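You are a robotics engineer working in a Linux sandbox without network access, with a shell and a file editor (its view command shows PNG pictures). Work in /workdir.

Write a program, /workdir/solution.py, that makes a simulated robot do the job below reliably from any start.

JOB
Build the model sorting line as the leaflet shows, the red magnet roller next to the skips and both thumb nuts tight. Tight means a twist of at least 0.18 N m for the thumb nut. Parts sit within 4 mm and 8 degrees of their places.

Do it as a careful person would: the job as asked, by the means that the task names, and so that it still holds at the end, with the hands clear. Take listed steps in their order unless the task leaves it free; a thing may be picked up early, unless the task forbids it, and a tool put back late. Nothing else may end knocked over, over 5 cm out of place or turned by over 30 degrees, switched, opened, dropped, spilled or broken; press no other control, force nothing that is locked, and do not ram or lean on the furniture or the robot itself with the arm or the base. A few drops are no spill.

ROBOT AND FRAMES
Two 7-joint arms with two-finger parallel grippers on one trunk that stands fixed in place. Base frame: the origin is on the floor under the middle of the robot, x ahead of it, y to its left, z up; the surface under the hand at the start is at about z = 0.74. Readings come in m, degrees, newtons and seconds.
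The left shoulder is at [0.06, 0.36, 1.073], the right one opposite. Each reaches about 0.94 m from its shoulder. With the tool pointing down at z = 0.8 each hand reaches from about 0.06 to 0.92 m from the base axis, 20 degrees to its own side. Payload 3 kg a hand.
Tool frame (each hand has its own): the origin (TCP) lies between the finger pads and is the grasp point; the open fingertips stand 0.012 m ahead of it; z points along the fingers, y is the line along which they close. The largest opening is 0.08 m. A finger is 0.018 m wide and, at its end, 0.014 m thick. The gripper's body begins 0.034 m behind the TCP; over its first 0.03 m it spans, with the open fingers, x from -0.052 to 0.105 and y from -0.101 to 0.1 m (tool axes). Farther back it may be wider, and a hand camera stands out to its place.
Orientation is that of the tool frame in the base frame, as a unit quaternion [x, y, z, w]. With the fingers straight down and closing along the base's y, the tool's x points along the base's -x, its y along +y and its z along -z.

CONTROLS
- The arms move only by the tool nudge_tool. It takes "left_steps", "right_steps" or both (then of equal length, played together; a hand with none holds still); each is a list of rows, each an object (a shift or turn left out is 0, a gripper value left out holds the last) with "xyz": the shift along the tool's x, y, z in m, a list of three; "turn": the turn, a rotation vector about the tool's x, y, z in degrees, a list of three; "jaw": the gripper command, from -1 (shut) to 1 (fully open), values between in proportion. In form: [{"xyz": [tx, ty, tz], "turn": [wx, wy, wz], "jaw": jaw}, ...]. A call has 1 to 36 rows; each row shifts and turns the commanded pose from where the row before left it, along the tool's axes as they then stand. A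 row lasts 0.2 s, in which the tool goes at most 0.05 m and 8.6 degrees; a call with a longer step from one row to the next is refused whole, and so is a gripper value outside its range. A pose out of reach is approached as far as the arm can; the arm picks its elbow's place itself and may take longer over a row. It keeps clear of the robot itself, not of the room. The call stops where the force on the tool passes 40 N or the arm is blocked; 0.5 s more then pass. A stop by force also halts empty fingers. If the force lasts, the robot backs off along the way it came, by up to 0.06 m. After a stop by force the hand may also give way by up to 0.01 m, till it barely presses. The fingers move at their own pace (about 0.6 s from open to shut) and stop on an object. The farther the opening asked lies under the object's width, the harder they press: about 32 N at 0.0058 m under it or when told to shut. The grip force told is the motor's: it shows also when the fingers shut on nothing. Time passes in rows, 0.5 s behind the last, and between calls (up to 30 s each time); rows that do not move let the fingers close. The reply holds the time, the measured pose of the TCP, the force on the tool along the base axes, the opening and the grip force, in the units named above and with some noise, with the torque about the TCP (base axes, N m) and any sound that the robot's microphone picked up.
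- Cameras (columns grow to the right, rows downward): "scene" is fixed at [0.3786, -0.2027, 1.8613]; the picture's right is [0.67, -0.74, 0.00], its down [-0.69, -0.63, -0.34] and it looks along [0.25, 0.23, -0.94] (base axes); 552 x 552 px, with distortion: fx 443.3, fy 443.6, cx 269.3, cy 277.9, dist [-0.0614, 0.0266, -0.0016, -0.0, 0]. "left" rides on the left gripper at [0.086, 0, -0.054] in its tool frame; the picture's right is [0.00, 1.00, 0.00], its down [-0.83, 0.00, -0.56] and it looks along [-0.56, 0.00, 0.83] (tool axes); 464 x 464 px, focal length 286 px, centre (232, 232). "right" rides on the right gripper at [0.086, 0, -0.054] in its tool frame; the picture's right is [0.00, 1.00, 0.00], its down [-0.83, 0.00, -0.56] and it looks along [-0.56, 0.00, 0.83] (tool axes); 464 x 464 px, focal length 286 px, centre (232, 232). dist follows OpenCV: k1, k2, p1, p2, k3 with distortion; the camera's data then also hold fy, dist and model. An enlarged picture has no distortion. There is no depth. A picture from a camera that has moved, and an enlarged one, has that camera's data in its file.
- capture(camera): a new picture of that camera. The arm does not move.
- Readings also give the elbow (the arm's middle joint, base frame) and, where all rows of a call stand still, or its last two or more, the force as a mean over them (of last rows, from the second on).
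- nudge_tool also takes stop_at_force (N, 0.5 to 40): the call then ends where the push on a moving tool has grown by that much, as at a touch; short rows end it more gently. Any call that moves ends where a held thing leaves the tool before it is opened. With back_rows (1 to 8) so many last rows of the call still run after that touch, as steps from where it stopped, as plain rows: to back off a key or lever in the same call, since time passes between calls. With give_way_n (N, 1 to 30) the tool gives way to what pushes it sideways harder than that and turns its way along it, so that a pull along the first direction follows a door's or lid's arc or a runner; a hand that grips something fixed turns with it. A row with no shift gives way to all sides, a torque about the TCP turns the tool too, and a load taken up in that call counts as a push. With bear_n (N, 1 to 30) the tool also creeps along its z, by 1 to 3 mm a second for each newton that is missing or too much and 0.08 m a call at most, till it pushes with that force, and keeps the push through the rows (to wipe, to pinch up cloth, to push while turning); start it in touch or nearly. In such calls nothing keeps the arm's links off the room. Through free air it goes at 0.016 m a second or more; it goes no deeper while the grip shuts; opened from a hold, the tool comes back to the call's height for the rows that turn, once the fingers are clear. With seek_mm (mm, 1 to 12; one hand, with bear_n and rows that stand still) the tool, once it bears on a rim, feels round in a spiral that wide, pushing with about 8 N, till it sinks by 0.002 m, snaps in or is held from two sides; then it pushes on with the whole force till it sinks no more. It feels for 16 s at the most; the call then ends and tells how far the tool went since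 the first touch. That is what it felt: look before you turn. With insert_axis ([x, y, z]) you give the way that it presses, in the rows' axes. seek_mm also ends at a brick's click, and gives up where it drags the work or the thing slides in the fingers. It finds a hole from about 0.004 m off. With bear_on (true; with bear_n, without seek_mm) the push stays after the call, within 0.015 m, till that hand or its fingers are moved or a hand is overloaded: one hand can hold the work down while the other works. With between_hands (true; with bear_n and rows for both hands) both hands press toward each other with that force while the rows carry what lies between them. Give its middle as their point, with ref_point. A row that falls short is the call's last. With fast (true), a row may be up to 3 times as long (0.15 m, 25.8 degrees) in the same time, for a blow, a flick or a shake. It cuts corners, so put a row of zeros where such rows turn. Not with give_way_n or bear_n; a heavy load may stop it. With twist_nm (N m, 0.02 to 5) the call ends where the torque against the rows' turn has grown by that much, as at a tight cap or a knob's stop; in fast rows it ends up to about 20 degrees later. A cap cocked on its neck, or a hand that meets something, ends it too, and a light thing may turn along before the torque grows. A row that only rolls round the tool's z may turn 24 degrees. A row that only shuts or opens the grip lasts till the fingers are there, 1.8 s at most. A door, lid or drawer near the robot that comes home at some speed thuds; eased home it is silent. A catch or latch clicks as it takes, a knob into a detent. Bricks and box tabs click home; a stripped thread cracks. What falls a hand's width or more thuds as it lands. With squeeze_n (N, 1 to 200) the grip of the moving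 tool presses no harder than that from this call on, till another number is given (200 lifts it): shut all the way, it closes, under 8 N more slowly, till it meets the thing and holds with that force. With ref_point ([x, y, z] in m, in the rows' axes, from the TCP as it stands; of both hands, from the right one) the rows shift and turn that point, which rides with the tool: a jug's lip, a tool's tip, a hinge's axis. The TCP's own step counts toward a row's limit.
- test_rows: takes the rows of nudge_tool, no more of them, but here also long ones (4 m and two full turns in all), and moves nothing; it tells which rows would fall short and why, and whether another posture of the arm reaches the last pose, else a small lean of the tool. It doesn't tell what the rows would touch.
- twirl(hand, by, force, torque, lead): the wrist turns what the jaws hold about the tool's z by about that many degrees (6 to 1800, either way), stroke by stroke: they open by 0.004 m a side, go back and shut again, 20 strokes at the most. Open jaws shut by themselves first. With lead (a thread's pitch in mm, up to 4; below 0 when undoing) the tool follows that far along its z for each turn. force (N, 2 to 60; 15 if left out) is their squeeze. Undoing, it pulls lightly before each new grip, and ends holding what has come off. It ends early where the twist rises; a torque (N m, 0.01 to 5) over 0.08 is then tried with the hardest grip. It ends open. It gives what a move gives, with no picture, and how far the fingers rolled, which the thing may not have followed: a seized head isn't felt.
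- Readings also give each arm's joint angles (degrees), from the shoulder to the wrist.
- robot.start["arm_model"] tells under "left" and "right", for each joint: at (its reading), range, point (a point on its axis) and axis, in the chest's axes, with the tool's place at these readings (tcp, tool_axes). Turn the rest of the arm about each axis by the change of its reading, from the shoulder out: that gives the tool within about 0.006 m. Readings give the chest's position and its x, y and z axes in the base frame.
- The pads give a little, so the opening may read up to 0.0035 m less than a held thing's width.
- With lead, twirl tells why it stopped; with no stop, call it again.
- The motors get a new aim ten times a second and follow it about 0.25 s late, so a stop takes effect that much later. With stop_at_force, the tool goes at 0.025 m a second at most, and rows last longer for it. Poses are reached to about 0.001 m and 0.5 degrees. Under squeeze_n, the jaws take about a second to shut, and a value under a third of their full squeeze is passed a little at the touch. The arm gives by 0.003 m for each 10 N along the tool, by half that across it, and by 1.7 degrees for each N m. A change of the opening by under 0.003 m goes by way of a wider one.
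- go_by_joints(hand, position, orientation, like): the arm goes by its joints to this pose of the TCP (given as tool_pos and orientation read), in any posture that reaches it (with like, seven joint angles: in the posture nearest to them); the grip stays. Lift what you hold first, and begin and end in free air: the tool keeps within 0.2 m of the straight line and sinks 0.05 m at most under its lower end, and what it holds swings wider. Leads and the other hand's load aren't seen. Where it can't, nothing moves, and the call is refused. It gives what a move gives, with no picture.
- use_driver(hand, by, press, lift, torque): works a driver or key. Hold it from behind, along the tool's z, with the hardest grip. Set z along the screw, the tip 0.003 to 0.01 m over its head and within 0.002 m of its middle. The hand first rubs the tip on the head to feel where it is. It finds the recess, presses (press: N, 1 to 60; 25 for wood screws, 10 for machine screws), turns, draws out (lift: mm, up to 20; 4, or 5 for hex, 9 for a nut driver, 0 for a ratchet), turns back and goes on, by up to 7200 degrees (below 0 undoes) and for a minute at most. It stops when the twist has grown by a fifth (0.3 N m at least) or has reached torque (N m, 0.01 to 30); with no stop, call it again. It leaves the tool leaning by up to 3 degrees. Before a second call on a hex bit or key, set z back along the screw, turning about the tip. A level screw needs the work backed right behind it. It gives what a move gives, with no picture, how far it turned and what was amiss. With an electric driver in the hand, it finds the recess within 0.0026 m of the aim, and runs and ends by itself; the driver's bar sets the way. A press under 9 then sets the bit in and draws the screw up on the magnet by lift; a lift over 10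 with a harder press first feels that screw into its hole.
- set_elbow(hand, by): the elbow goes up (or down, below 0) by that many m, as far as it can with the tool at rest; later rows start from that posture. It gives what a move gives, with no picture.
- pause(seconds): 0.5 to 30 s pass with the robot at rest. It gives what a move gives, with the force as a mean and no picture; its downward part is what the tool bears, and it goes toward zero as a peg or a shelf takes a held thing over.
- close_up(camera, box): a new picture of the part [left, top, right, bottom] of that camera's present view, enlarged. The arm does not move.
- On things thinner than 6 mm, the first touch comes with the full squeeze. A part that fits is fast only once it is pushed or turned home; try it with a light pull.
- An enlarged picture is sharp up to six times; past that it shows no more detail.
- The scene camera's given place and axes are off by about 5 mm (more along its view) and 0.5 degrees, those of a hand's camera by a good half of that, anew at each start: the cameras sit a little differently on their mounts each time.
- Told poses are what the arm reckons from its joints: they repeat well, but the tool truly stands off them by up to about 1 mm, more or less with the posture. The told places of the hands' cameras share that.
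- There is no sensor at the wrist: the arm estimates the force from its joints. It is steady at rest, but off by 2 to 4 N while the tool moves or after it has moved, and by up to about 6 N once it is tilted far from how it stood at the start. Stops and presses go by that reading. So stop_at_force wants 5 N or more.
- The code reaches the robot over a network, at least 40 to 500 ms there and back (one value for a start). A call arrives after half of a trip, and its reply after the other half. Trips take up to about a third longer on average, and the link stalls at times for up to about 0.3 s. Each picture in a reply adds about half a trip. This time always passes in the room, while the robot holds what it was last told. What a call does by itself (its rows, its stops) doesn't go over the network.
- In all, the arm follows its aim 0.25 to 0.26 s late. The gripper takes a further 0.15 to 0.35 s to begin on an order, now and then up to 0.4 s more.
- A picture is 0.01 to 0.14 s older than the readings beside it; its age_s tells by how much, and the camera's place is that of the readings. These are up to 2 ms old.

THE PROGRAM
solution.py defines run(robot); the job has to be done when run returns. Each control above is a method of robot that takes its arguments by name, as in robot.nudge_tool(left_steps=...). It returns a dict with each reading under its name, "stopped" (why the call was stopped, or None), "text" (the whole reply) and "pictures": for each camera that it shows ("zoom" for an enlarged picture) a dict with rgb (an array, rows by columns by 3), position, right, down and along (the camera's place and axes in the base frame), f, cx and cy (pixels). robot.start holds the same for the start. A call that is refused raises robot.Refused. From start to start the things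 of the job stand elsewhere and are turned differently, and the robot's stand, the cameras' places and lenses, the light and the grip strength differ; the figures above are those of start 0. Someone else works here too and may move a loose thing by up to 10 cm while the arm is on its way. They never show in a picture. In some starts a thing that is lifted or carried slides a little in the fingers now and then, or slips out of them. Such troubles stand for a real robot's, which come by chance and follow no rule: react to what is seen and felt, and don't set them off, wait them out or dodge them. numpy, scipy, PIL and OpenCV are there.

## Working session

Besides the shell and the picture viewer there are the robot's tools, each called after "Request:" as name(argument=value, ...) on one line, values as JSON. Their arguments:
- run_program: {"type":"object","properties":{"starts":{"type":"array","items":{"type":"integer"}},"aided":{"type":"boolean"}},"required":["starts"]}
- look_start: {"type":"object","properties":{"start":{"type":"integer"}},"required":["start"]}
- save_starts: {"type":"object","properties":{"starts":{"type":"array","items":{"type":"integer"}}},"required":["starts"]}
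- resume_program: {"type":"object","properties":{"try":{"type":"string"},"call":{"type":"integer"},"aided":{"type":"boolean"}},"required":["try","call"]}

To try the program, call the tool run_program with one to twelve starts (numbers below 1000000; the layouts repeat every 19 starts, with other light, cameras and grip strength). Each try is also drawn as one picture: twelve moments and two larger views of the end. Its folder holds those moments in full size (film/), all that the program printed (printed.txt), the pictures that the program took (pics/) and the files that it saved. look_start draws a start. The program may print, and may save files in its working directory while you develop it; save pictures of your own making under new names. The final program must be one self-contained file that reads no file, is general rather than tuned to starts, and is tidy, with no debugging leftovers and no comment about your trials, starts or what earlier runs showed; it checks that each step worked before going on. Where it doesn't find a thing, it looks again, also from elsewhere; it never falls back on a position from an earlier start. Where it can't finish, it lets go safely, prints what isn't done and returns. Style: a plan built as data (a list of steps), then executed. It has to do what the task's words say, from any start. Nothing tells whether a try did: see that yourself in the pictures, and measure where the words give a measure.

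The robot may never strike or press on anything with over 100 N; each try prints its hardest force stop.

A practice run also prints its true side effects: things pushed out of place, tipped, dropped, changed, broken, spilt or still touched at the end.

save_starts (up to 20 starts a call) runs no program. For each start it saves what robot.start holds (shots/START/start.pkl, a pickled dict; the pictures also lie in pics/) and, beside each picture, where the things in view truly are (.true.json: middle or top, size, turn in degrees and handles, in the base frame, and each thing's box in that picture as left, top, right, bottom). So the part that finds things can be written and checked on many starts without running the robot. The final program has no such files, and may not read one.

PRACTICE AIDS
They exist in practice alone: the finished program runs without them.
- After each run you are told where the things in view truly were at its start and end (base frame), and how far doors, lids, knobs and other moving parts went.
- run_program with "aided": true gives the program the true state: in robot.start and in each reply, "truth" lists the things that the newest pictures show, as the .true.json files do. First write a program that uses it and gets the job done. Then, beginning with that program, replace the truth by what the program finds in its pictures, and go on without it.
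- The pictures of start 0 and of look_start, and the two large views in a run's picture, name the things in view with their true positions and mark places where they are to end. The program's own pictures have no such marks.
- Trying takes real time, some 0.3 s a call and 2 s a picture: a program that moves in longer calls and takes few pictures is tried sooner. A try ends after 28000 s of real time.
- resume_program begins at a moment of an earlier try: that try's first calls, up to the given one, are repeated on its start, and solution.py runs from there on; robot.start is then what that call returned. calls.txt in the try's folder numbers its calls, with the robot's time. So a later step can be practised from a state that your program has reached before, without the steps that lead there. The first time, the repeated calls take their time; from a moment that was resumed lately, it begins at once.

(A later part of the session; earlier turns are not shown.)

Request:
run_program(starts=[57,78,60,61,62,63,64,65,86,87,75,68])

```text
start 57: the program ran to its end; ended at 1018 s after 428 calls; force stops 0; side effects: none; picture: runs/025_start57/film.png
truly, at the start (base frame, m): side frame middle [0.722, 0.325, 0.779], turned -90.0 degrees; pillar middle [0.765, -0.26, 0.79], turned -90.0 degrees; green skip middle [0.68, -0.193, 0.768], turned 91.0 degrees; side frame middle [0.778, 0.325, 0.779], turned -90.0 degrees; pillar middle [0.765, -0.32, 0.79], turned -90.0 degrees; yellow skip middle [0.647, -0.358, 0.768], turned -176.0 degrees; roller middle [0.625, 0.404, 0.762], turned -90.0 degrees; roller middle [0.625, 0.324, 0.762], turned -90.0 degrees; roller middle [0.625, 0.284, 0.762], turned -90.0 degrees; roller middle [0.625, 0.244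, 0.762], turned -90.0 degrees; magnet roller middle [0.625, 0.364, 0.762], turned -90.0 degrees; feed chute middle [0.758, 0.041, 0.798], turned 164.0 degrees; camera bridge middle [0.824, -0.392, 0.756], turned 5.0 degrees; thumb nut middle [0.574, -0.193, 0.756], turned 26.0 degrees; thumb nut middle [0.499, -0.28, 0.749], turned 27.0 degrees; sorting line base middle [0.6, 0.033, 0.809], turned -90.0 degrees
truly, at the end (base frame, m): side frame middle [0.634, 0.039, 0.782], turned -90.0 degrees; pillar middle [0.655, 0.057, 0.806], turned -58.0 degrees; green skip middle [0.567, -0.094, 0.774], turned 90.0 degrees; side frame middle [0.566, 0.039, 0.782], turned -90.0 degrees; pillar middle [0.544, 0.056, 0.806], turned -72.0 degrees; yellow skip middle [0.633, -0.094, 0.774], turned -90.0 degrees; roller middle [0.6, 0.003, 0.802], turned -90.0 degrees; roller middle [0.6, 0.111, 0.802], turned -90.0 degrees; roller middle [0.601, 0.074, 0.802], turned -90.0 degrees; roller middle [0.599, 0.039, 0.802], turned -90.0 degrees; magnet roller middle [0.6, -0.033, 0.802], turned -91.0 degrees; feed chute middle [0.6, 0.159, 0.804], turned -90.0 degrees; camera bridge middle [0.6, 0.057, 0.859], turned -90.0 degrees; thumb nut middle [0.656, 0.057, 0.865], turned -26.0 degrees; thumb nut middle [0.544, 0.057, 0.865], turned 8.0 degrees; orange t-shirt middle [0.604, 0.607, 0.77], its own corners (two of the hem, then the upper outer ends) [[0.636, 0.618, 0.748], [0.61, 0.625, 0.741], [0.546, 0.693, 0.741], [0.631, 0.507, 0.742]], the middle of its top edge [0.56, 0.59, 0.742], 22% lying open
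Setback: the side frame slipped out of the fingers

start 78: the program ran to its end; ended at 1132 s after 434 calls; force stops 0; side effects: none; picture: runs/025_start78/film.png
truly, at the start (base frame, m): side frame middle [0.772, 0.275, 0.779], turned -90.0 degrees; pillar middle [0.815, -0.31, 0.79], turned -90.0 degrees; green skip middle [0.73, -0.235, 0.768], turned -90.0 degrees; side frame middle [0.828, 0.275, 0.779], turned -90.0 degrees; pillar middle [0.815, -0.37, 0.79], turned -90.0 degrees; yellow skip middle [0.708, -0.31, 0.768], turned -61.0 degrees; roller middle [0.675, 0.354, 0.762], turned -90.0 degrees; roller middle [0.675, 0.274, 0.762], turned -90.0 degrees; roller middle [0.675, 0.234, 0.762], turned -90.0 degrees; roller middle [0.675, 0.194, 0.762], turned -90.0 degrees; magnet roller middle [0.675, 0.314, 0.762], turned -90.0 degrees; feed chute middle [0.905, -0.326, 0.79], turned -85.0 degrees; camera bridge middle [0.601, -0.386, 0.764], turned -95.0 degrees; thumb nut middle [0.561, -0.214, 0.756], turned -144.0 degrees; thumb nut middle [0.613, -0.333, 0.756], turned 58.0 degrees; sorting line base middle [0.65, -0.017, 0.809], turned -90.0 degrees
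truly, at the end (base frame, m): side frame middle [0.616, -0.011, 0.782], turned -90.0 degrees; pillar middle [0.594, 0.007, 0.806], turned -67.0 degrees; green skip middle [0.617, -0.143, 0.774], turned -90.0 degrees; side frame middle [0.684, -0.011, 0.782], turned -90.0 degrees; pillar middle [0.705, 0.007, 0.806], turned -57.0 degrees; yellow skip middle [0.683, -0.142, 0.774], turned 90.0 degrees; roller middle [0.65, -0.047, 0.802], turned -90.0 degrees; roller middle [0.649, 0.062, 0.802], turned -90.0 degrees; roller middle [0.649, 0.024, 0.802], turned -90.0 degrees; roller middle [0.65, -0.011, 0.802], turned -90.0 degrees; magnet roller middle [0.649, -0.083, 0.802], turned -90.0 degrees; feed chute middle [0.65, 0.109, 0.804], turned -90.0 degrees; camera bridge middle [0.649, 0.007, 0.859], turned -90.0 degrees; thumb nut middle [0.705, 0.007, 0.865], turned -180.0 degrees; thumb nut middle [0.593, 0.007, 0.865], turned 30.0 degrees; orange t-shirt middle [0.654, 0.557, 0.77], its own corners (two of the hem, then the upper outer ends) [[0.686, 0.568, 0.748], [0.66, 0.575, 0.741], [0.596, 0.643, 0.741], [0.681, 0.457, 0.742]], the middle of its top edge [0.61, 0.54, 0.742], 22% lying open
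Setback: the pillar was in the way

start 60: the program ran to its end; ended at 972 s after 427 calls; force stops 0; side effects: none; picture: runs/025_start60/film.png
truly, at the start (base frame, m): side frame middle [0.722, 0.325, 0.779], turned -90.0 degrees; pillar middle [0.765, -0.26, 0.79], turned -90.0 degrees; green skip middle [0.721, -0.109, 0.768], turned -155.0 degrees; side frame middle [0.778, 0.325, 0.779], turned -90.0 degrees; pillar middle [0.765, -0.32, 0.79], turned -90.0 degrees; yellow skip middle [0.662, -0.206, 0.768], turned 50.0 degrees; roller middle [0.625, 0.404, 0.762], turned -90.0 degrees; roller middle [0.625, 0.324, 0.762], turned -90.0 degrees; roller middle [0.625, 0.284, 0.762], turned -90.0 degrees; roller middle [0.625, 0.244, 0.762], turned -90.0 degrees; magnet roller middle [0.625, 0.364, 0.762], turned -90.0 degrees; feed chute middle [0.761, -0.387, 0.79], turned -98.0 degrees; camera bridge middle [0.496, -0.203, 0.757], turned 150.0 degrees; thumb nut middle [0.6, -0.185, 0.756], turned -90.0 degrees; thumb nut middle [0.6, -0.255, 0.756], turned -90.0 degrees; sorting line base middle [0.6, 0.033, 0.809], turned -90.0 degrees
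truly, at the end (base frame, m): side frame middle [0.566, 0.038, 0.782], turned -90.0 degrees; pillar middle [0.544, 0.056, 0.806], turned -73.0 degrees; green skip middle [0.568, -0.094, 0.774], turned -90.0 degrees; side frame middle [0.634, 0.039, 0.782], turned -90.0 degrees; yellow skip middle [0.634, -0.093, 0.774], turned 90.0 degrees; roller middle [0.6, 0.002, 0.802], turned -90.0 degrees; roller middle [0.6, 0.11, 0.802], turned -90.0 degrees; roller middle [0.6, 0.074, 0.802], turned -90.0 degrees; roller middle [0.6, 0.038, 0.802], turned -90.0 degrees; magnet roller middle [0.601, -0.033, 0.802], turned -90.0 degrees; feed chute middle [0.6, 0.159, 0.804], turned -90.0 degrees; camera bridge middle [0.6, 0.057, 0.859], turned 90.0 degrees; thumb nut middle [0.544, 0.057, 0.865], turned -148.0 degrees; thumb nut middle [0.656, 0.057, 0.865], turned -118.0 degrees; orange t-shirt middle [0.604, 0.607, 0.77], its own corners (two of the hem, then the upper outer ends) [[0.636, 0.618, 0.748], [0.61, 0.625, 0.741], [0.546, 0.693, 0.741], [0.631, 0.507, 0.742]], the middle of its top edge [0.56, 0.59, 0.742], 22% lying open; red napkin middle [0.634, -0.5, 0.752], its own corners [[0.665, -0.527, 0.741], [0.621, -0.574, 0.761], [0.582, -0.536, 0.752], [0.709, -0.42, 0.741]], 33% lying open
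Setback: the side frame is not seen in the near slot

start 61: the program ran to its end; ended at 896 s after 411 calls; force stops 0; side effects: none; picture: runs/025_start61/film.png
truly, at the start (base frame, m): side frame middle [0.772, 0.275, 0.779], turned -90.0 degrees; pillar middle [0.815, -0.31, 0.79], turned -90.0 degrees; green skip middle [0.73, -0.235, 0.768], turned -90.0 degrees; side frame middle [0.828, 0.275, 0.779], turned -90.0 degrees; pillar middle [0.815, -0.37, 0.79], turned -90.0 degrees; yellow skip middle [0.75, -0.328, 0.768], turned -95.0 degrees; roller middle [0.675, 0.355, 0.762], turned -90.0 degrees; roller middle [0.675, 0.275, 0.762], turned -90.0 degrees; roller middle [0.675, 0.235, 0.762], turned -90.0 degrees; roller middle [0.675, 0.195, 0.762], turned -90.0 degrees; magnet roller middle [0.675, 0.315, 0.762], turned -90.0 degrees; feed chute middle [0.83, -0.12, 0.798], turned -78.0 degrees; camera bridge middle [0.593, -0.336, 0.763], turned 13.0 degrees; thumb nut middle [0.65, -0.235, 0.756], turned -90.0 degrees; thumb nut middle [0.65, -0.305, 0.756], turned -90.0 degrees; sorting line base middle [0.65, -0.017, 0.809], turned -90.0 degrees
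truly, at the end (base frame, m): side frame middle [0.615, -0.011, 0.782], turned -90.0 degrees; pillar middle [0.593, 0.007, 0.806], turned -64.0 degrees; green skip middle [0.617, -0.143, 0.774], turned -90.0 degrees; side frame middle [0.683, -0.011, 0.782], turned -90.0 degrees; pillar middle [0.705, 0.007, 0.806], turned -76.0 degrees; yellow skip middle [0.682, -0.142, 0.774], turned -90.0 degrees; roller middle [0.649, -0.047, 0.802], turned -90.0 degrees; roller middle [0.649, 0.061, 0.802], turned -90.0 degrees; roller middle [0.649, 0.025, 0.802], turned -89.0 degrees; roller middle [0.65, -0.011, 0.802], turned -90.0 degrees; magnet roller middle [0.649, -0.082, 0.802], turned -90.0 degrees; feed chute middle [0.649, 0.109, 0.804], turned -90.0 degrees; camera bridge middle [0.65, 0.008, 0.859], turned -90.0 degrees; thumb nut middle [0.593, 0.007, 0.865], turned -149.0 degrees; thumb nut middle [0.705, 0.007, 0.865], turned -118.0 degrees; orange t-shirt middle [0.654, 0.557, 0.77], its own corners (two of the hem, then the upper outer ends) [[0.686, 0.568, 0.748], [0.66, 0.575, 0.741], [0.596, 0.643, 0.741], [0.681, 0.457, 0.742]], the middle of its top edge [0.61, 0.54, 0.742], 22% lying open

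start 62: the program ran to its end; ended at 1164 s after 448 calls; force stops 0; side effects: none; picture: runs/025_start62/film.png
truly, at the start (base frame, m): side frame middle [0.722, 0.275, 0.779], turned -90.0 degrees; pillar middle [0.765, -0.31, 0.79], turned -90.0 degrees; green skip middle [0.68, -0.235, 0.768], turned -90.0 degrees; side frame middle [0.778, 0.275, 0.779], turned -90.0 degrees; pillar middle [0.765, -0.37, 0.79], turned -90.0 degrees; yellow skip middle [0.68, -0.31, 0.768], turned -90.0 degrees; roller middle [0.625, 0.354, 0.762], turned -90.0 degrees; roller middle [0.625, 0.274, 0.762], turned -90.0 degrees; roller middle [0.625, 0.234, 0.762], turned -90.0 degrees; roller middle [0.625, 0.194, 0.762], turned -90.0 degrees; magnet roller middle [0.625, 0.314, 0.762], turned -90.0 degrees; feed chute middle [0.842, -0.31, 0.79], turned -171.0 degrees; camera bridge middle [0.645, -0.377, 0.767], turned -90.0 degrees; thumb nut middle [0.543, -0.225, 0.756], turned -151.0 degrees; thumb nut middle [0.541, -0.288, 0.756], turned -35.0 degrees; sorting line base middle [0.6, -0.017, 0.809], turned -90.0 degrees
truly, at the end (base frame, m): side frame middle [0.565, -0.011, 0.782], turned -90.0 degrees; pillar middle [0.544, 0.007, 0.806], turned -83.0 degrees; green skip middle [0.567, -0.144, 0.774], turned -90.0 degrees; side frame middle [0.634, -0.011, 0.782], turned -90.0 degrees; pillar middle [0.655, 0.007, 0.806], turned -59.0 degrees; yellow skip middle [0.632, -0.144, 0.774], turned -90.0 degrees; roller middle [0.6, -0.047, 0.802], turned -90.0 degrees; roller middle [0.599, 0.061, 0.802], turned -90.0 degrees; roller middle [0.599, 0.024, 0.802], turned -90.0 degrees; roller middle [0.6, -0.012, 0.802], turned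 -90.0 degrees; magnet roller middle [0.6, -0.083, 0.802], turned -90.0 degrees; feed chute middle [0.6, 0.109, 0.804], turned -90.0 degrees; camera bridge middle [0.599, 0.007, 0.859], turned -91.0 degrees; thumb nut middle [0.544, 0.007, 0.865], turned 169.0 degrees; thumb nut middle [0.656, 0.007, 0.865], turned -59.0 degrees; orange t-shirt middle [0.604, 0.557, 0.77], its own corners (two of the hem, then the upper outer ends) [[0.636, 0.568, 0.748], [0.61, 0.575, 0.741], [0.546, 0.643, 0.741], [0.631, 0.457, 0.742]], the middle of its top edge [0.56, 0.54, 0.742], 22% lying open
Setback: the thumb nut on the near stud is not tight
Setback: the thumb nut on the near stud is not tight

start 63: the program ran to its end; ended at 1085 s after 423 calls; force stops 0; side effects: none; picture: runs/025_start63/film.png
truly, at the start (base frame, m): side frame middle [0.722, 0.225, 0.779], turned -90.0 degrees; pillar middle [0.765, -0.36, 0.79], turned -90.0 degrees; green skip middle [0.68, -0.285, 0.768], turned -90.0 degrees; side frame middle [0.778, 0.225, 0.779], turned -90.0 degrees; pillar middle [0.765, -0.42, 0.79], turned -90.0 degrees; yellow skip middle [0.641, -0.366, 0.768], turned 10.0 degrees; roller middle [0.625, 0.304, 0.762], turned -90.0 degrees; roller middle [0.625, 0.224, 0.762], turned -90.0 degrees; roller middle [0.625, 0.184, 0.762], turned -90.0 degrees; roller middle [0.625, 0.144, 0.762], turned -90.0 degrees; magnet roller middle [0.625, 0.264, 0.762], turned -90.0 degrees; feed chute middle [0.835, -0.446, 0.79], turned 6.0 degrees; camera bridge middle [0.645, -0.427, 0.767], turned -90.0 degrees; thumb nut middle [0.546, -0.336, 0.756], turned -14.0 degrees; thumb nut middle [0.524, -0.396, 0.756], turned -20.0 degrees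; sorting line base middle [0.6, -0.067, 0.809], turned -90.0 degrees
truly, at the end (base frame, m): side frame middle [0.565, -0.061, 0.782], turned -90.0 degrees; pillar middle [0.655, -0.043, 0.806], turned -97.0 degrees; green skip middle [0.566, -0.193, 0.774], turned -90.0 degrees; side frame middle [0.633, -0.061, 0.782], turned -90.0 degrees; pillar middle [0.543, -0.043, 0.806], turned -83.0 degrees; yellow skip middle [0.632, -0.193, 0.774], turned 90.0 degrees; roller middle [0.599, -0.097, 0.802], turned -90.0 degrees; roller middle [0.6, 0.011, 0.802], turned -90.0 degrees; roller middle [0.599, -0.026, 0.802], turned -90.0 degrees; roller middle [0.599, -0.061, 0.802], turned -90.0 degrees; magnet roller middle [0.599, -0.132, 0.802], turned -90.0 degrees; feed chute middle [0.599, 0.059, 0.804], turned -90.0 degrees; camera bridge middle [0.599, -0.042, 0.859], turned -90.0 degrees; thumb nut middle [0.543, -0.043, 0.865], turned -30.0 degrees; thumb nut middle [0.655, -0.043, 0.865], turned -29.0 degrees; orange t-shirt middle [0.604, 0.507, 0.77], its own corners (two of the hem, then the upper outer ends) [[0.636, 0.518, 0.748], [0.61, 0.525, 0.741], [0.546, 0.593, 0.741], [0.631, 0.407, 0.742]], the middle of its top edge [0.56, 0.49, 0.742], 22% lying open
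Setback: the pillar slipped out of the fingers

start 64: the program ran to its end; ended at 1121 s after 452 calls; force stops 0; side effects: none; picture: runs/025_start64/film.png
truly, at the start (base frame, m): side frame middle [0.722, 0.325, 0.779], turned -90.0 degrees; pillar middle [0.765, -0.26, 0.79], turned -90.0 degrees; green skip middle [0.68, -0.185, 0.768], turned -90.0 degrees; side frame middle [0.778, 0.325, 0.779], turned -90.0 degrees; pillar middle [0.765, -0.32, 0.79], turned -90.0 degrees; yellow skip middle [0.665, -0.261, 0.768], turned 46.0 degrees; roller middle [0.625, 0.404, 0.762], turned -90.0 degrees; roller middle [0.625, 0.324, 0.762], turned -90.0 degrees; roller middle [0.625, 0.284, 0.762], turned -90.0 degrees; roller middle [0.625, 0.244, 0.762], turned -90.0 degrees; magnet roller middle [0.625, 0.364, 0.762], turned -90.0 degrees; feed chute middle [0.729, -0.091, 0.798], turned -31.0 degrees; camera bridge middle [0.802, -0.409, 0.755], turned -112.0 degrees; thumb nut middle [0.517, -0.161, 0.756], turned 97.0 degrees; thumb nut middle [0.514, -0.281, 0.756], turned -87.0 degrees; sorting line base middle [0.6, 0.033, 0.809], turned -90.0 degrees
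truly, at the end (base frame, m): side frame middle [0.567, 0.039, 0.782], turned -90.0 degrees; green skip middle [0.568, -0.093, 0.774], turned -90.0 degrees; side frame middle [0.635, 0.039, 0.782], turned -90.0 degrees; pillar middle [0.545, 0.057, 0.806], turned -82.0 degrees; yellow skip middle [0.634, -0.093, 0.774], turned 90.0 degrees; roller middle [0.601, 0.003, 0.802], turned -90.0 degrees; roller middle [0.601, 0.11, 0.802], turned -90.0 degrees; roller middle [0.601, 0.074, 0.802], turned -90.0 degrees; roller middle [0.601, 0.039, 0.802], turned -90.0 degrees; feed chute middle [0.601, 0.158, 0.804], turned -90.0 degrees; camera bridge middle [0.6, 0.057, 0.859], turned -90.0 degrees; thumb nut middle [0.545, 0.057, 0.865], turned -60.0 degrees; orange t-shirt middle [0.604, 0.607, 0.77], its own corners (two of the hem, then the upper outer ends) [[0.636, 0.618, 0.748], [0.61, 0.625, 0.741], [0.546, 0.693, 0.741], [0.631, 0.507, 0.742]], the middle of its top edge [0.56, 0.59, 0.742], 22% lying open; red napkin middle [0.634, -0.5, 0.752], its own corners [[0.665, -0.527, 0.741], [0.621, -0.574, 0.761], [0.582, -0.536, 0.752], [0.709, -0.42, 0.741]], 33% lying open; recycling station waste flap middle [0.067, 0.658, 0.768], turned to -0.0 degrees (shut 0.0, open 70.0)
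truly, parts that move: recycling station waste flap turns from 0 (shut) to 70 (open) degrees: -0 at the start, -0 to -0 on the way, -0 at the end
Setback: the pillar slipped out of the fingers
Setback: the thumb nut slipped out of the fingers

start 65: the program ran to its end; ended at 958 s after 419 calls; force stops 0; side effects: none; picture: runs/025_start65/film.png
truly, at the start (base frame, m): side frame middle [0.722, 0.325, 0.779], turned -90.0 degrees; pillar middle [0.765, -0.26, 0.79], turned -90.0 degrees; green skip middle [0.68, -0.185, 0.768], turned -90.0 degrees; side frame middle [0.778, 0.325, 0.779], turned -90.0 degrees; pillar middle [0.765, -0.32, 0.79], turned -90.0 degrees; yellow skip middle [0.659, -0.266, 0.768], turned 28.0 degrees; roller middle [0.625, 0.405, 0.762], turned -90.0 degrees; roller middle [0.625, 0.325, 0.762], turned -90.0 degrees; roller middle [0.625, 0.285, 0.762], turned -90.0 degrees; roller middle [0.625, 0.245, 0.762], turned -90.0 degrees; magnet roller middle [0.625, 0.365, 0.762], turned -90.0 degrees; feed chute middle [0.606, -0.166, 0.798], turned -3.0 degrees; camera bridge middle [0.645, -0.327, 0.767], turned -90.0 degrees; thumb nut middle [0.538, -0.17, 0.756], turned -177.0 degrees; thumb nut middle [0.574, -0.228, 0.756], turned -118.0 degrees; orange t-shirt middle [0.604, 0.607, 0.77], its own corners (two of the hem, then the upper outer ends) [[0.636, 0.618, 0.748], [0.61, 0.625, 0.741], [0.545, 0.693, 0.741], [0.631, 0.507, 0.742]], the middle of its top edge [0.56, 0.59, 0.742], 22% lying open
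truly, at the end (base frame, m): side frame middle [0.567, 0.039, 0.782], turned -90.0 degrees; pillar middle [0.544, 0.057, 0.806], turned -81.0 degrees; green skip middle [0.568, -0.093, 0.774], turned -91.0 degrees; side frame middle [0.635, 0.039, 0.782], turned -90.0 degrees; pillar middle [0.656, 0.057, 0.806], turned -81.0 degrees; yellow skip middle [0.634, -0.093, 0.774], turned 89.0 degrees; roller middle [0.601, 0.003, 0.802], turned -89.0 degrees; roller middle [0.601, 0.111, 0.802], turned -90.0 degrees; roller middle [0.601, 0.038, 0.802], turned -90.0 degrees; roller middle [0.6, 0.074, 0.802], turned -90.0 degrees; magnet roller middle [0.6, -0.033, 0.802], turned -91.0 degrees; feed chute middle [0.601, 0.159, 0.804], turned -90.0 degrees; camera bridge middle [0.601, 0.056, 0.859], turned -90.0 degrees; thumb nut middle [0.657, 0.057, 0.865], turned 151.0 degrees; thumb nut middle [0.545, 0.057, 0.865], turned -153.0 degrees; orange t-shirt middle [0.604, 0.607, 0.77], its own corners (two of the hem, then the upper outer ends) [[0.636, 0.618, 0.748], [0.61, 0.625, 0.741], [0.545, 0.693, 0.741], [0.631, 0.507, 0.742]], the middle of its top edge [0.56, 0.59, 0.742], 22% lying open
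Setback: the feed chute was in the way

start 86: the program ran to its end; ended at 998 s after 445 calls; force stops 0; side effects: none; picture: runs/025_start86/film.png
truly, at the start (base frame, m): side frame middle [0.722, 0.325, 0.779], turned -90.0 degrees; pillar middle [0.765, -0.26, 0.79], turned -90.0 degrees; green skip middle [0.741, -0.082, 0.768], turned -74.0 degrees; side frame middle [0.778, 0.325, 0.779], turned -90.0 degrees; pillar middle [0.765, -0.32, 0.79], turned -90.0 degrees; yellow skip middle [0.667, -0.251, 0.768], turned 95.0 degrees; roller middle [0.625, 0.404, 0.762], turned -90.0 degrees; roller middle [0.625, 0.324, 0.762], turned -90.0 degrees; roller middle [0.625, 0.284, 0.762], turned -90.0 degrees; roller middle [0.625, 0.244, 0.762], turned -90.0 degrees; magnet roller middle [0.625, 0.364, 0.762], turned -90.0 degrees; feed chute middle [0.453, -0.234, 0.764], turned 178.0 degrees; camera bridge middle [0.533, -0.324, 0.763], turned 68.0 degrees; thumb nut middle [0.645, -0.199, 0.756], turned 178.0 degrees; thumb nut middle [0.6, -0.255, 0.756], turned -90.0 degrees; sorting line base middle [0.6, 0.033, 0.809], turned -90.0 degrees
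truly, at the end (base frame, m): side frame middle [0.566, 0.039, 0.782], turned -90.0 degrees; pillar middle [0.656, 0.057, 0.806], turned -67.0 degrees; green skip middle [0.568, -0.093, 0.774], turned -90.0 degrees; side frame middle [0.635, 0.039, 0.782], turned -90.0 degrees; pillar middle [0.545, 0.057, 0.806], turned -97.0 degrees; yellow skip middle [0.634, -0.094, 0.774], turned 90.0 degrees; roller middle [0.601, 0.002, 0.802], turned -90.0 degrees; roller middle [0.6, 0.111, 0.802], turned -90.0 degrees; roller middle [0.601, 0.074, 0.802], turned -90.0 degrees; roller middle [0.6, 0.038, 0.802], turned -90.0 degrees; magnet roller middle [0.601, -0.033, 0.802], turned -90.0 degrees; feed chute middle [0.6, 0.159, 0.804], turned -90.0 degrees; camera bridge middle [0.6, 0.056, 0.859], turned 90.0 degrees; thumb nut middle [0.544, 0.057, 0.865], turned 128.0 degrees; thumb nut middle [0.656, 0.057, 0.865], turned -120.0 degrees; orange t-shirt middle [0.604, 0.607, 0.77], its own corners (two of the hem, then the upper outer ends) [[0.636, 0.618, 0.748], [0.61, 0.625, 0.741], [0.546, 0.693, 0.741], [0.631, 0.507, 0.742]], the middle of its top edge [0.56, 0.59, 0.742], 22% lying open
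Setback: the feed chute could not go in as it was held

start 87: the program ran to its end; ended at 1043 s after 421 calls; force stops 0; side effects: none; picture: runs/025_start87/film.png
truly, at the start (base frame, m): side frame middle [0.822, 0.225, 0.779], turned -90.0 degrees; pillar middle [0.865, -0.36, 0.79], turned -90.0 degrees; green skip middle [0.78, -0.285, 0.768], turned -90.0 degrees; side frame middle [0.878, 0.225, 0.779], turned -90.0 degrees; pillar middle [0.865, -0.42, 0.79], turned -90.0 degrees; yellow skip middle [0.768, -0.371, 0.768], turned -161.0 degrees; roller middle [0.725, 0.305, 0.762], turned -90.0 degrees; roller middle [0.725, 0.225, 0.762], turned -90.0 degrees; roller middle [0.725, 0.185, 0.762], turned -90.0 degrees; roller middle [0.725, 0.145, 0.762], turned -90.0 degrees; magnet roller middle [0.725, 0.265, 0.762], turned -90.0 degrees; feed chute middle [0.835, -0.148, 0.798], turned -63.0 degrees; camera bridge middle [0.913, -0.502, 0.756], turned 63.0 degrees; thumb nut middle [0.63, -0.279, 0.756], turned 28.0 degrees; thumb nut middle [0.6, -0.351, 0.751], turned -62.0 degrees; sorting line base middle [0.7, -0.067, 0.809], turned -90.0 degrees
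truly, at the end (base frame, m): side frame middle [0.734, -0.06, 0.782], turned -90.0 degrees; pillar middle [0.643, -0.042, 0.806], turned -114.0 degrees; green skip middle [0.667, -0.193, 0.774], turned -90.0 degrees; side frame middle [0.666, -0.06, 0.782], turned 90.0 degrees; pillar middle [0.755, -0.042, 0.806], turned -99.0 degrees; yellow skip middle [0.733, -0.193, 0.774], turned -90.0 degrees; roller middle [0.699, -0.096, 0.802], turned -90.0 degrees; roller middle [0.699, 0.012, 0.802], turned -90.0 degrees; roller middle [0.7, -0.025, 0.802], turned -90.0 degrees; roller middle [0.7, -0.061, 0.802], turned -90.0 degrees; magnet roller middle [0.7, -0.132, 0.802], turned -90.0 degrees; feed chute middle [0.699, 0.06, 0.804], turned -90.0 degrees; camera bridge middle [0.7, -0.042, 0.859], turned 90.0 degrees; thumb nut middle [0.755, -0.042, 0.865], turned 3.0 degrees; thumb nut middle [0.643, -0.042, 0.865], turned -87.0 degrees; orange t-shirt middle [0.704, 0.507, 0.77], its own corners (two of the hem, then the upper outer ends) [[0.736, 0.518, 0.748], [0.71, 0.525, 0.741], [0.646, 0.593, 0.741], [0.731, 0.407, 0.742]], the middle of its top edge [0.66, 0.49, 0.742], 22% lying open

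start 75: the program ran to its end; ended at 1078 s after 435 calls; force stops 0; side effects: none; picture: runs/025_start75/film.png
truly, at the start (base frame, m): side frame middle [0.722, 0.225, 0.779], turned -90.0 degrees; pillar middle [0.765, -0.36, 0.79], turned -90.0 degrees; green skip middle [0.728, -0.184, 0.768], turned -148.0 degrees; side frame middle [0.778, 0.225, 0.779], turned -90.0 degrees; pillar middle [0.765, -0.42, 0.79], turned -90.0 degrees; yellow skip middle [0.68, -0.36, 0.768], turned -90.0 degrees; roller middle [0.625, 0.304, 0.762], turned -90.0 degrees; roller middle [0.625, 0.224, 0.762], turned -90.0 degrees; roller middle [0.625, 0.184, 0.762], turned -90.0 degrees; roller middle [0.625, 0.144, 0.762], turned -90.0 degrees; magnet roller middle [0.625, 0.264, 0.762], turned -90.0 degrees; feed chute middle [0.645, -0.282, 0.798], turned -56.0 degrees; camera bridge middle [0.547, -0.479, 0.755], turned -96.0 degrees; thumb nut middle [0.561, -0.292, 0.756], turned -76.0 degrees; thumb nut middle [0.6, -0.355, 0.756], turned -90.0 degrees; sorting line base middle [0.6, -0.067, 0.809], turned -90.0 degrees
truly, at the end (base frame, m): side frame middle [0.565, -0.061, 0.782], turned -90.0 degrees; pillar middle [0.543, -0.043, 0.806], turned -74.0 degrees; green skip middle [0.567, -0.193, 0.774], turned -90.0 degrees; side frame middle [0.633, -0.061, 0.782], turned -90.0 degrees; yellow skip middle [0.633, -0.193, 0.774], turned -90.0 degrees; roller middle [0.6, -0.097, 0.802], turned -90.0 degrees; roller middle [0.6, 0.01, 0.802], turned -90.0 degrees; roller middle [0.601, -0.062, 0.802], turned -90.0 degrees; roller middle [0.599, -0.025, 0.802], turned -90.0 degrees; magnet roller middle [0.6, -0.133, 0.802],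 turned -90.0 degrees; camera bridge middle [0.599, -0.043, 0.859], turned -91.0 degrees; thumb nut middle [0.543, -0.043, 0.865], turned -116.0 degrees; orange t-shirt middle [0.604, 0.507, 0.77], its own corners (two of the hem, then the upper outer ends) [[0.636, 0.518, 0.748], [0.61, 0.525, 0.741], [0.546, 0.593, 0.741], [0.631, 0.407, 0.742]], the middle of its top edge [0.56, 0.49, 0.742], 22% lying open; red napkin middle [0.634, -0.6, 0.752], its own corners [[0.665, -0.627, 0.741], [0.621, -0.674, 0.761], [0.582, -0.636, 0.752], [0.71, -0.52, 0.741]], 33% lying open; recycling station waste flap middle [0.067, 0.558, 0.768], turned to -0.0 degrees (shut 0.0, open 70.0)
truly, parts that move: recycling station waste flap turns from 0 (shut) to 70 (open) degrees: -0 at the start, -0 to -0 on the way, -0 at the end
Setback: the red magnet roller could not go in as it was held
Setback: the feed chute was in the way

start 68: the program ran to its end; ended at 1025 s after 439 calls; force stops 0; side effects: none; picture: runs/025_start68/film.png
truly, at the start (base frame, m): side frame middle [0.822, 0.225, 0.779], turned -90.0 degrees; pillar middle [0.865, -0.36, 0.79], turned -90.0 degrees; green skip middle [0.78, -0.285, 0.768], turned -90.0 degrees; side frame middle [0.878, 0.225, 0.779], turned -90.0 degrees; pillar middle [0.865, -0.42, 0.79], turned -90.0 degrees; yellow skip middle [0.768, -0.371, 0.768], turned -161.0 degrees; roller middle [0.725, 0.304, 0.762], turned -90.0 degrees; roller middle [0.725, 0.224, 0.762], turned -90.0 degrees; roller middle [0.725, 0.184, 0.762], turned -90.0 degrees; roller middle [0.725, 0.144, 0.762], turned -90.0 degrees; magnet roller middle [0.725, 0.264, 0.762], turned -90.0 degrees; feed chute middle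 [0.835, -0.149, 0.798], turned -63.0 degrees; camera bridge middle [0.913, -0.503, 0.756], turned 63.0 degrees; thumb nut middle [0.63, -0.279, 0.756], turned 28.0 degrees; thumb nut middle [0.6, -0.352, 0.751], turned -62.0 degrees; sorting line base middle [0.7, -0.067, 0.809], turned -90.0 degrees
truly, at the end (base frame, m): side frame middle [0.733, -0.061, 0.782], turned -90.0 degrees; pillar middle [0.755, -0.043, 0.806], turned -173.0 degrees; green skip middle [0.667, -0.193, 0.774], turned -90.0 degrees; side frame middle [0.665, -0.061, 0.782], turned 90.0 degrees; pillar middle [0.644, -0.043, 0.806], turned -96.0 degrees; yellow skip middle [0.733, -0.193, 0.774], turned -90.0 degrees; roller middle [0.699, -0.097, 0.802], turned -90.0 degrees; roller middle [0.7, -0.061, 0.802], turned -90.0 degrees; roller middle [0.7, 0.01, 0.802], turned -90.0 degrees; roller middle [0.7, -0.025, 0.802], turned -90.0 degrees; magnet roller middle [0.7, -0.133, 0.802], turned -90.0 degrees; feed chute middle [0.7, 0.059, 0.804], turned -90.0 degrees; camera bridge middle [0.7, -0.043, 0.859], turned 90.0 degrees; thumb nut middle [0.755, -0.043, 0.865], turned -3.0 degrees; thumb nut middle [0.643, -0.043, 0.865], turned -78.0 degrees; orange t-shirt middle [0.704, 0.507, 0.77], its own corners (two of the hem, then the upper outer ends) [[0.736, 0.518, 0.748], [0.71, 0.525, 0.741], [0.646, 0.593, 0.741], [0.731, 0.407, 0.742]], the middle of its top edge [0.66, 0.49, 0.742], 22% lying open
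truly, parts that move: recycling station waste flap turns from 0 (shut) to 70 (open) degrees: -0 at the start, -0 to -0 on the way, -0 at the end
Setback: the thumb nut is not seen on the far stud
```

```bash
cd /workdir; for s in 60 62 75 86 68; do echo == $s; grep -B7 -A5 "SETBACK" runs/025_start$s/log.txt | cut -c1-200; done; grep -l "FORCE STOP" runs/025*/log.txt
```

```text
== 60
[60]   glide off [0.49 0.23 0.42] [-0.05 -0.04 -0.22] dF [1.3 0.9 0.8] 
[63] held side frame change(tool) [-1.17  0.08  0.33  0.24 -0.61 -0.03] support 0.98 opening 0.0078
[65] held side frame change(tool) [ 1.04  0.03 -0.46 -0.    0.16 -0.02] support 0.96 opening 0.0078
[65] base [ 0.67  0.51  0.51  0.   -0.13 -0.03] support 0.85
[67]   move 1 calls off [-0.4  -0.23 -0.44] [0.04 0.04 0.25]
[68]   glide off [-0.04  0.13  2.26] [ 0.6  -0.04 -0.24] dF [0.1 1.2 4.2] 
[72] sight side frame off [0.34 2.12 3.61] 1.6 support 0.85
[72] SETBACK the side frame is not seen in the near slot
[72] TAKE left side frame [-33.65   9.12  21.61] grasp [ 0. 45. 48.] x [ 0. -1.  0.] z [ 0.  0. -1.] cost 0.4 cpu 21 real 236 sim 113.4
[74] examine side frame off [-0.09 -0.72  0.43] 0.3 support 0.86
[77]   glide off [-0.05  0.32  0.01] [ 0.29  0.19 -0.03] dF [-0.5  0.5 -0.4] 
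[80] held side frame change(tool) [-1.36  0.12  2.49  0.69 -0.65 -0.03] support 0.95 opening 0.0075
[82] held side frame change(tool) [ 0.   -0.01 -0.01  0.03  0.02  0.01] support 0.93 opening 0.0075
== 62
[392] base [-0.67 -0.82 -0.32 -0.05  0.12 -0.26] support 0.88
[394] sight thumb nut off [-0.04  0.32  5.89] 0.8 support 0.96
[397]   glide off [-0.09 -0.05 -0.18] [-0.12 -0.32  0.15] dF [0.7 0.3 0.7] 
[400]   reply twirl {'hand': 'right', 'by': 1800, 'lead': 1.0, 'torque': 0.3} | None | fingers rolled: 980.0 strokes: 6
[401]   reply twirl {'hand': 'right', 'by': 1682.028473583564, 'lead': 1.0, 'torque': 0.3} | None | fingers rolled: 900.0 strokes: 6
[402]   reply twirl {'hand': 'right', 'by': 782.0284735835639, 'lead': 1.0, 'torque': 0.3} | the twist at the wrist rose to the torque asked for | fingers rolled: 242.0 strokes: 5 stopped: the twist a
[410] sight thumb nut off [ 0.72 -0.41  0.66] 0.4 support 0.9
[410] SETBACK the thumb nut on the near stud is not tight
[412] base [ 0.5  -1.22 -0.03 -0.    0.06  0.  ] support 0.85
[414] sight thumb nut off [-0.12  0.35  0.15] 0.2 support 0.88
[417]   glide off [ 0.57 -0.11  0.41] [-0.17 -0.26  0.1 ] dF [-0.8  0.6  1. ] 
[420]   reply twirl {'hand': 'right', 'by': 594.4168188563443, 'lead': 1.0, 'torque': 0.3} | the twist at the wrist rose to the torque asked for | fingers rolled: 1.0 strokes: 2 stopped: the twist at 
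[428] sight thumb nut off [0.14 0.1  0.23] 2.6 support 0.96
[428] SETBACK the thumb nut on the near stud is not tight
[431] base [ 0.61 -1.64 -0.02  0.    0.02  0.2 ] support 0.9
[433] sight thumb nut off [0.26 0.44 0.21] 2.7 support 0.9
[436]   glide off [ 0.32 -0.   -0.16] [ 0.39  0.31 -0.26] dF [-1.2  0.6 -0.1] 
[439]   reply twirl {'hand': 'left', 'by': 614.0798899505801, 'lead': 1.0, 'torque': 0.3} | the twist at the wrist rose to the torque asked for | fingers rolled: 184.0 strokes: 5 stopped: the twist at
[447] sight thumb nut off [-0.67  1.14  0.47] 6.7 support 0.87
== 75
[73]   glide off [0.45 0.05 1.92] [-0.    0.29 -0.05] dF [-0.4 -2.   2. ] 
[77] sight side frame off [ 0.21 -2.34 -1.59] 1.5 support 0.86
[77] TAKE left red magnet roller [ 26.11 331.52  -5.74] grasp [0. 0. 5.] x [-1.  0.  0.] z [ 0.  0. -1.] cost 1.2 cpu 39 real 292 sim 138.7
[80] examine red magnet roller off [-0.82 -0.27  2.08] 1.1 support 0.96
[83]   glide off [-0.63  0.36  0.21] [ 0.23 -0.02 -0.06] dF [0.5 0.6 2.7] 
[87] held red magnet roller change(tool) [-0.51  0.03 -0.27 -0.07  0.05 -0.02] support 0.83 opening 0.0187
[89]   glide off [ 0.06 -0.89  7.7 ] [-0.16  0.17  0.25] dF [ 0.4  1.2 -0.4] stopped in row 9 
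[92] SETBACK the red magnet roller could not go in as it was held
[95] scan right 0.2s 1 pics ?red magnet roller [-149.49 -119.04  -12.91] tilt 0
[96] examine red magnet roller off [ 1.52  0.   -1.75] 1.0 support 0.98
[96] TAKE right red magnet roller [-147.97 -119.04  -12.42] grasp [6.  0.  3.5] x [-1.  0.  0.] z [ 0.  0. -1.] cost 0.1 cpu 41 real 365 sim 193.5
[99] examine red magnet roller off [-0.89 -0.08 -1.91] 0.4 support 0.99
[102]   glide off [-0.09  0.65  0.34] [-0.12 -0.15 -0.2 ] dF [ 1.1 -1.2 -0.4] 
--
[193]   glide off [ 0.45 -0.08  0.32] [-0.12  0.02 -0.37] dF [-0.4 -0.4  0. ] 
[197] held black roller change(tool) [ 0.18  0.01 -0.03 -0.07 -0.06 -0.25] support 0.91 opening 0.0184
[200] held black roller change(tool) [ 0.08  0.   -0.12 -0.07  0.25  0.05] support 0.87 opening 0.0184
[201] base [ 0.42 -1.55  0.24 -0.14  0.16 -0.05] support 0.84
[204]   move 2 calls off [-0.13  0.38  0.68] [ 0.17 -0.43  0.36]
[205]   glide off [ 0.68 -0.12  1.58] [-0.06  0.25 -0.22] dF [-4.   0.4  3.5] 
[210] sight black roller off [ 0.27 -0.15  0.06] 0.4 support 0.95
[210] SETBACK the feed chute was in the way
[210] TAKE right feed chute [  44.06 -213.19   34.59] grasp [ 0.  2. 79.] x [ 0. -1.  0.] z [ 0.  0. -1.] cost 0.4 cpu 74 real 768 sim 394.5
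[214] examine feed chute off [ 0.4  -0.59 -1.76] 0.4 support 0.95
[217]   glide off [-0.51  0.25 -0.13] [ 0.08 -0.05 -0.37] dF [-0.1 -0.1 -0.1] 
[221] held feed chute change(tool) [ 0.35 -0.09  1.38 -0.12  0.16 -0.18] support 0.79 opening 0.0497
[224] held feed chute change(tool) [-0.15  0.02  0.29 -0.04  0.13  0.01] support 0.96 opening 0.0497
== 86
[232]   glide off [0.36 0.48 1.63] [ 0.01 -0.02 -0.21] dF [-0.1  0.1  4.2] 
[237] sight green skip off [ 1.14  0.45 -0.34] 0.9 support 0.87
[237] TAKE right feed chute [-145.94 -264.88    2.05] grasp [-0.   14.93 80.73] x [ 0.   -0.68  0.73] z [ 0.   -0.73 -0.68] cost 1.9 cpu 56 real 715 sim 338.4
[240] examine feed chute off [-0.86 -0.58 -1.22] 1.7 support 0.97
[243]   glide off [-0.28  0.12  0.05] [-0.23  0.22 -0.02] dF [-1.2  0.1 -0.3] 
[247] held feed chute change(tool) [-0.14  0.01 -0.01  0.05 -0.18  0.35] support 0.97 opening 0.0497
[249]   glide off [0.42 0.09 8.29] [-0.07 -0.11 -0.24] dF [ 0.2 -1.2  0.5] stopped in row 10
[252] SETBACK the feed chute could not go in as it was held
[254] scan right 0.3s 1 pics ?feed chute [-149.16 -120.41   26.37] tilt 0
[255] examine feed chute off [-0.3   0.09 -0.51] 0.1 support 0.98
[255] TAKE left feed chute [-149.46 -120.32   26.38] grasp [ 0.  2. 79.] x [0. 1. 0.] z [ 0.  0. -1.] cost 0.2 cpu 58 real 788 sim 377.1
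[259] examine feed chute off [-0.12 -0.65 -0.14] 0.4 support 0.98
[262]   glide off [ 0.55 -0.13 -0.23] [-0.3   0.19  0.08] dF [-0.4  0.5  1.7] 
== 68
[338]   glide off [ 0.79 -0.36  0.23] [-0.2  -0.06 -0.15] dF [-1.6  1.4  0.4] 
[342] held thumb nut change(tool) [-0.09 -0.01  0.4  -0.31  0.14  0.62] support 1.0 opening 0.0281
[345] held thumb nut change(tool) [ 0.14  0.   -0.15 -0.01  0.35  0.38] support 0.88 opening 0.0281
[346] base [ 0.56 -0.87 -0.23 -0.07 -0.18 -0.03] support 0.92
[348]   move 1 calls off [-0.35 -0.29 -0.1 ] [ 0.22  0.11 -0.09]
[349]   glide off [ 0.05 -0.09  1.7 ] [-0.25  0.04 -0.09] dF [0.4 0.6 1.9] 
[354] sight thumb nut off [ 0.31 -0.12 -0.02] 6.3 support 1.0
[354] SETBACK the thumb nut is not seen on the far stud
[354] TAKE right thumb nut [ 56.31  24.88 107.18] grasp [ 0.   0.  16.5] x [-0.97 -0.26  0.  ] z [ 0.  0. -1.] cost 1.1 cpu 72 real 1152 sim 547.5
[357] examine thumb nut off [ 0.03  0.16 -0.07] 1.2 support 1.0
[360]   glide off [0.21 0.1  0.05] [ 0.46 -0.14  0.02] dF [-0.4 -0.3  1.3] 
[364] held thumb nut change(tool) [-0.07 -0.03 -0.02 -0.19  0.14  1.14] support 0.78 opening 0.0274
[367] held thumb nut change(tool) [-0.05 -0.01  0.05 -0.04 -0.12  1.41] support 0.82 opening 0.0274
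```

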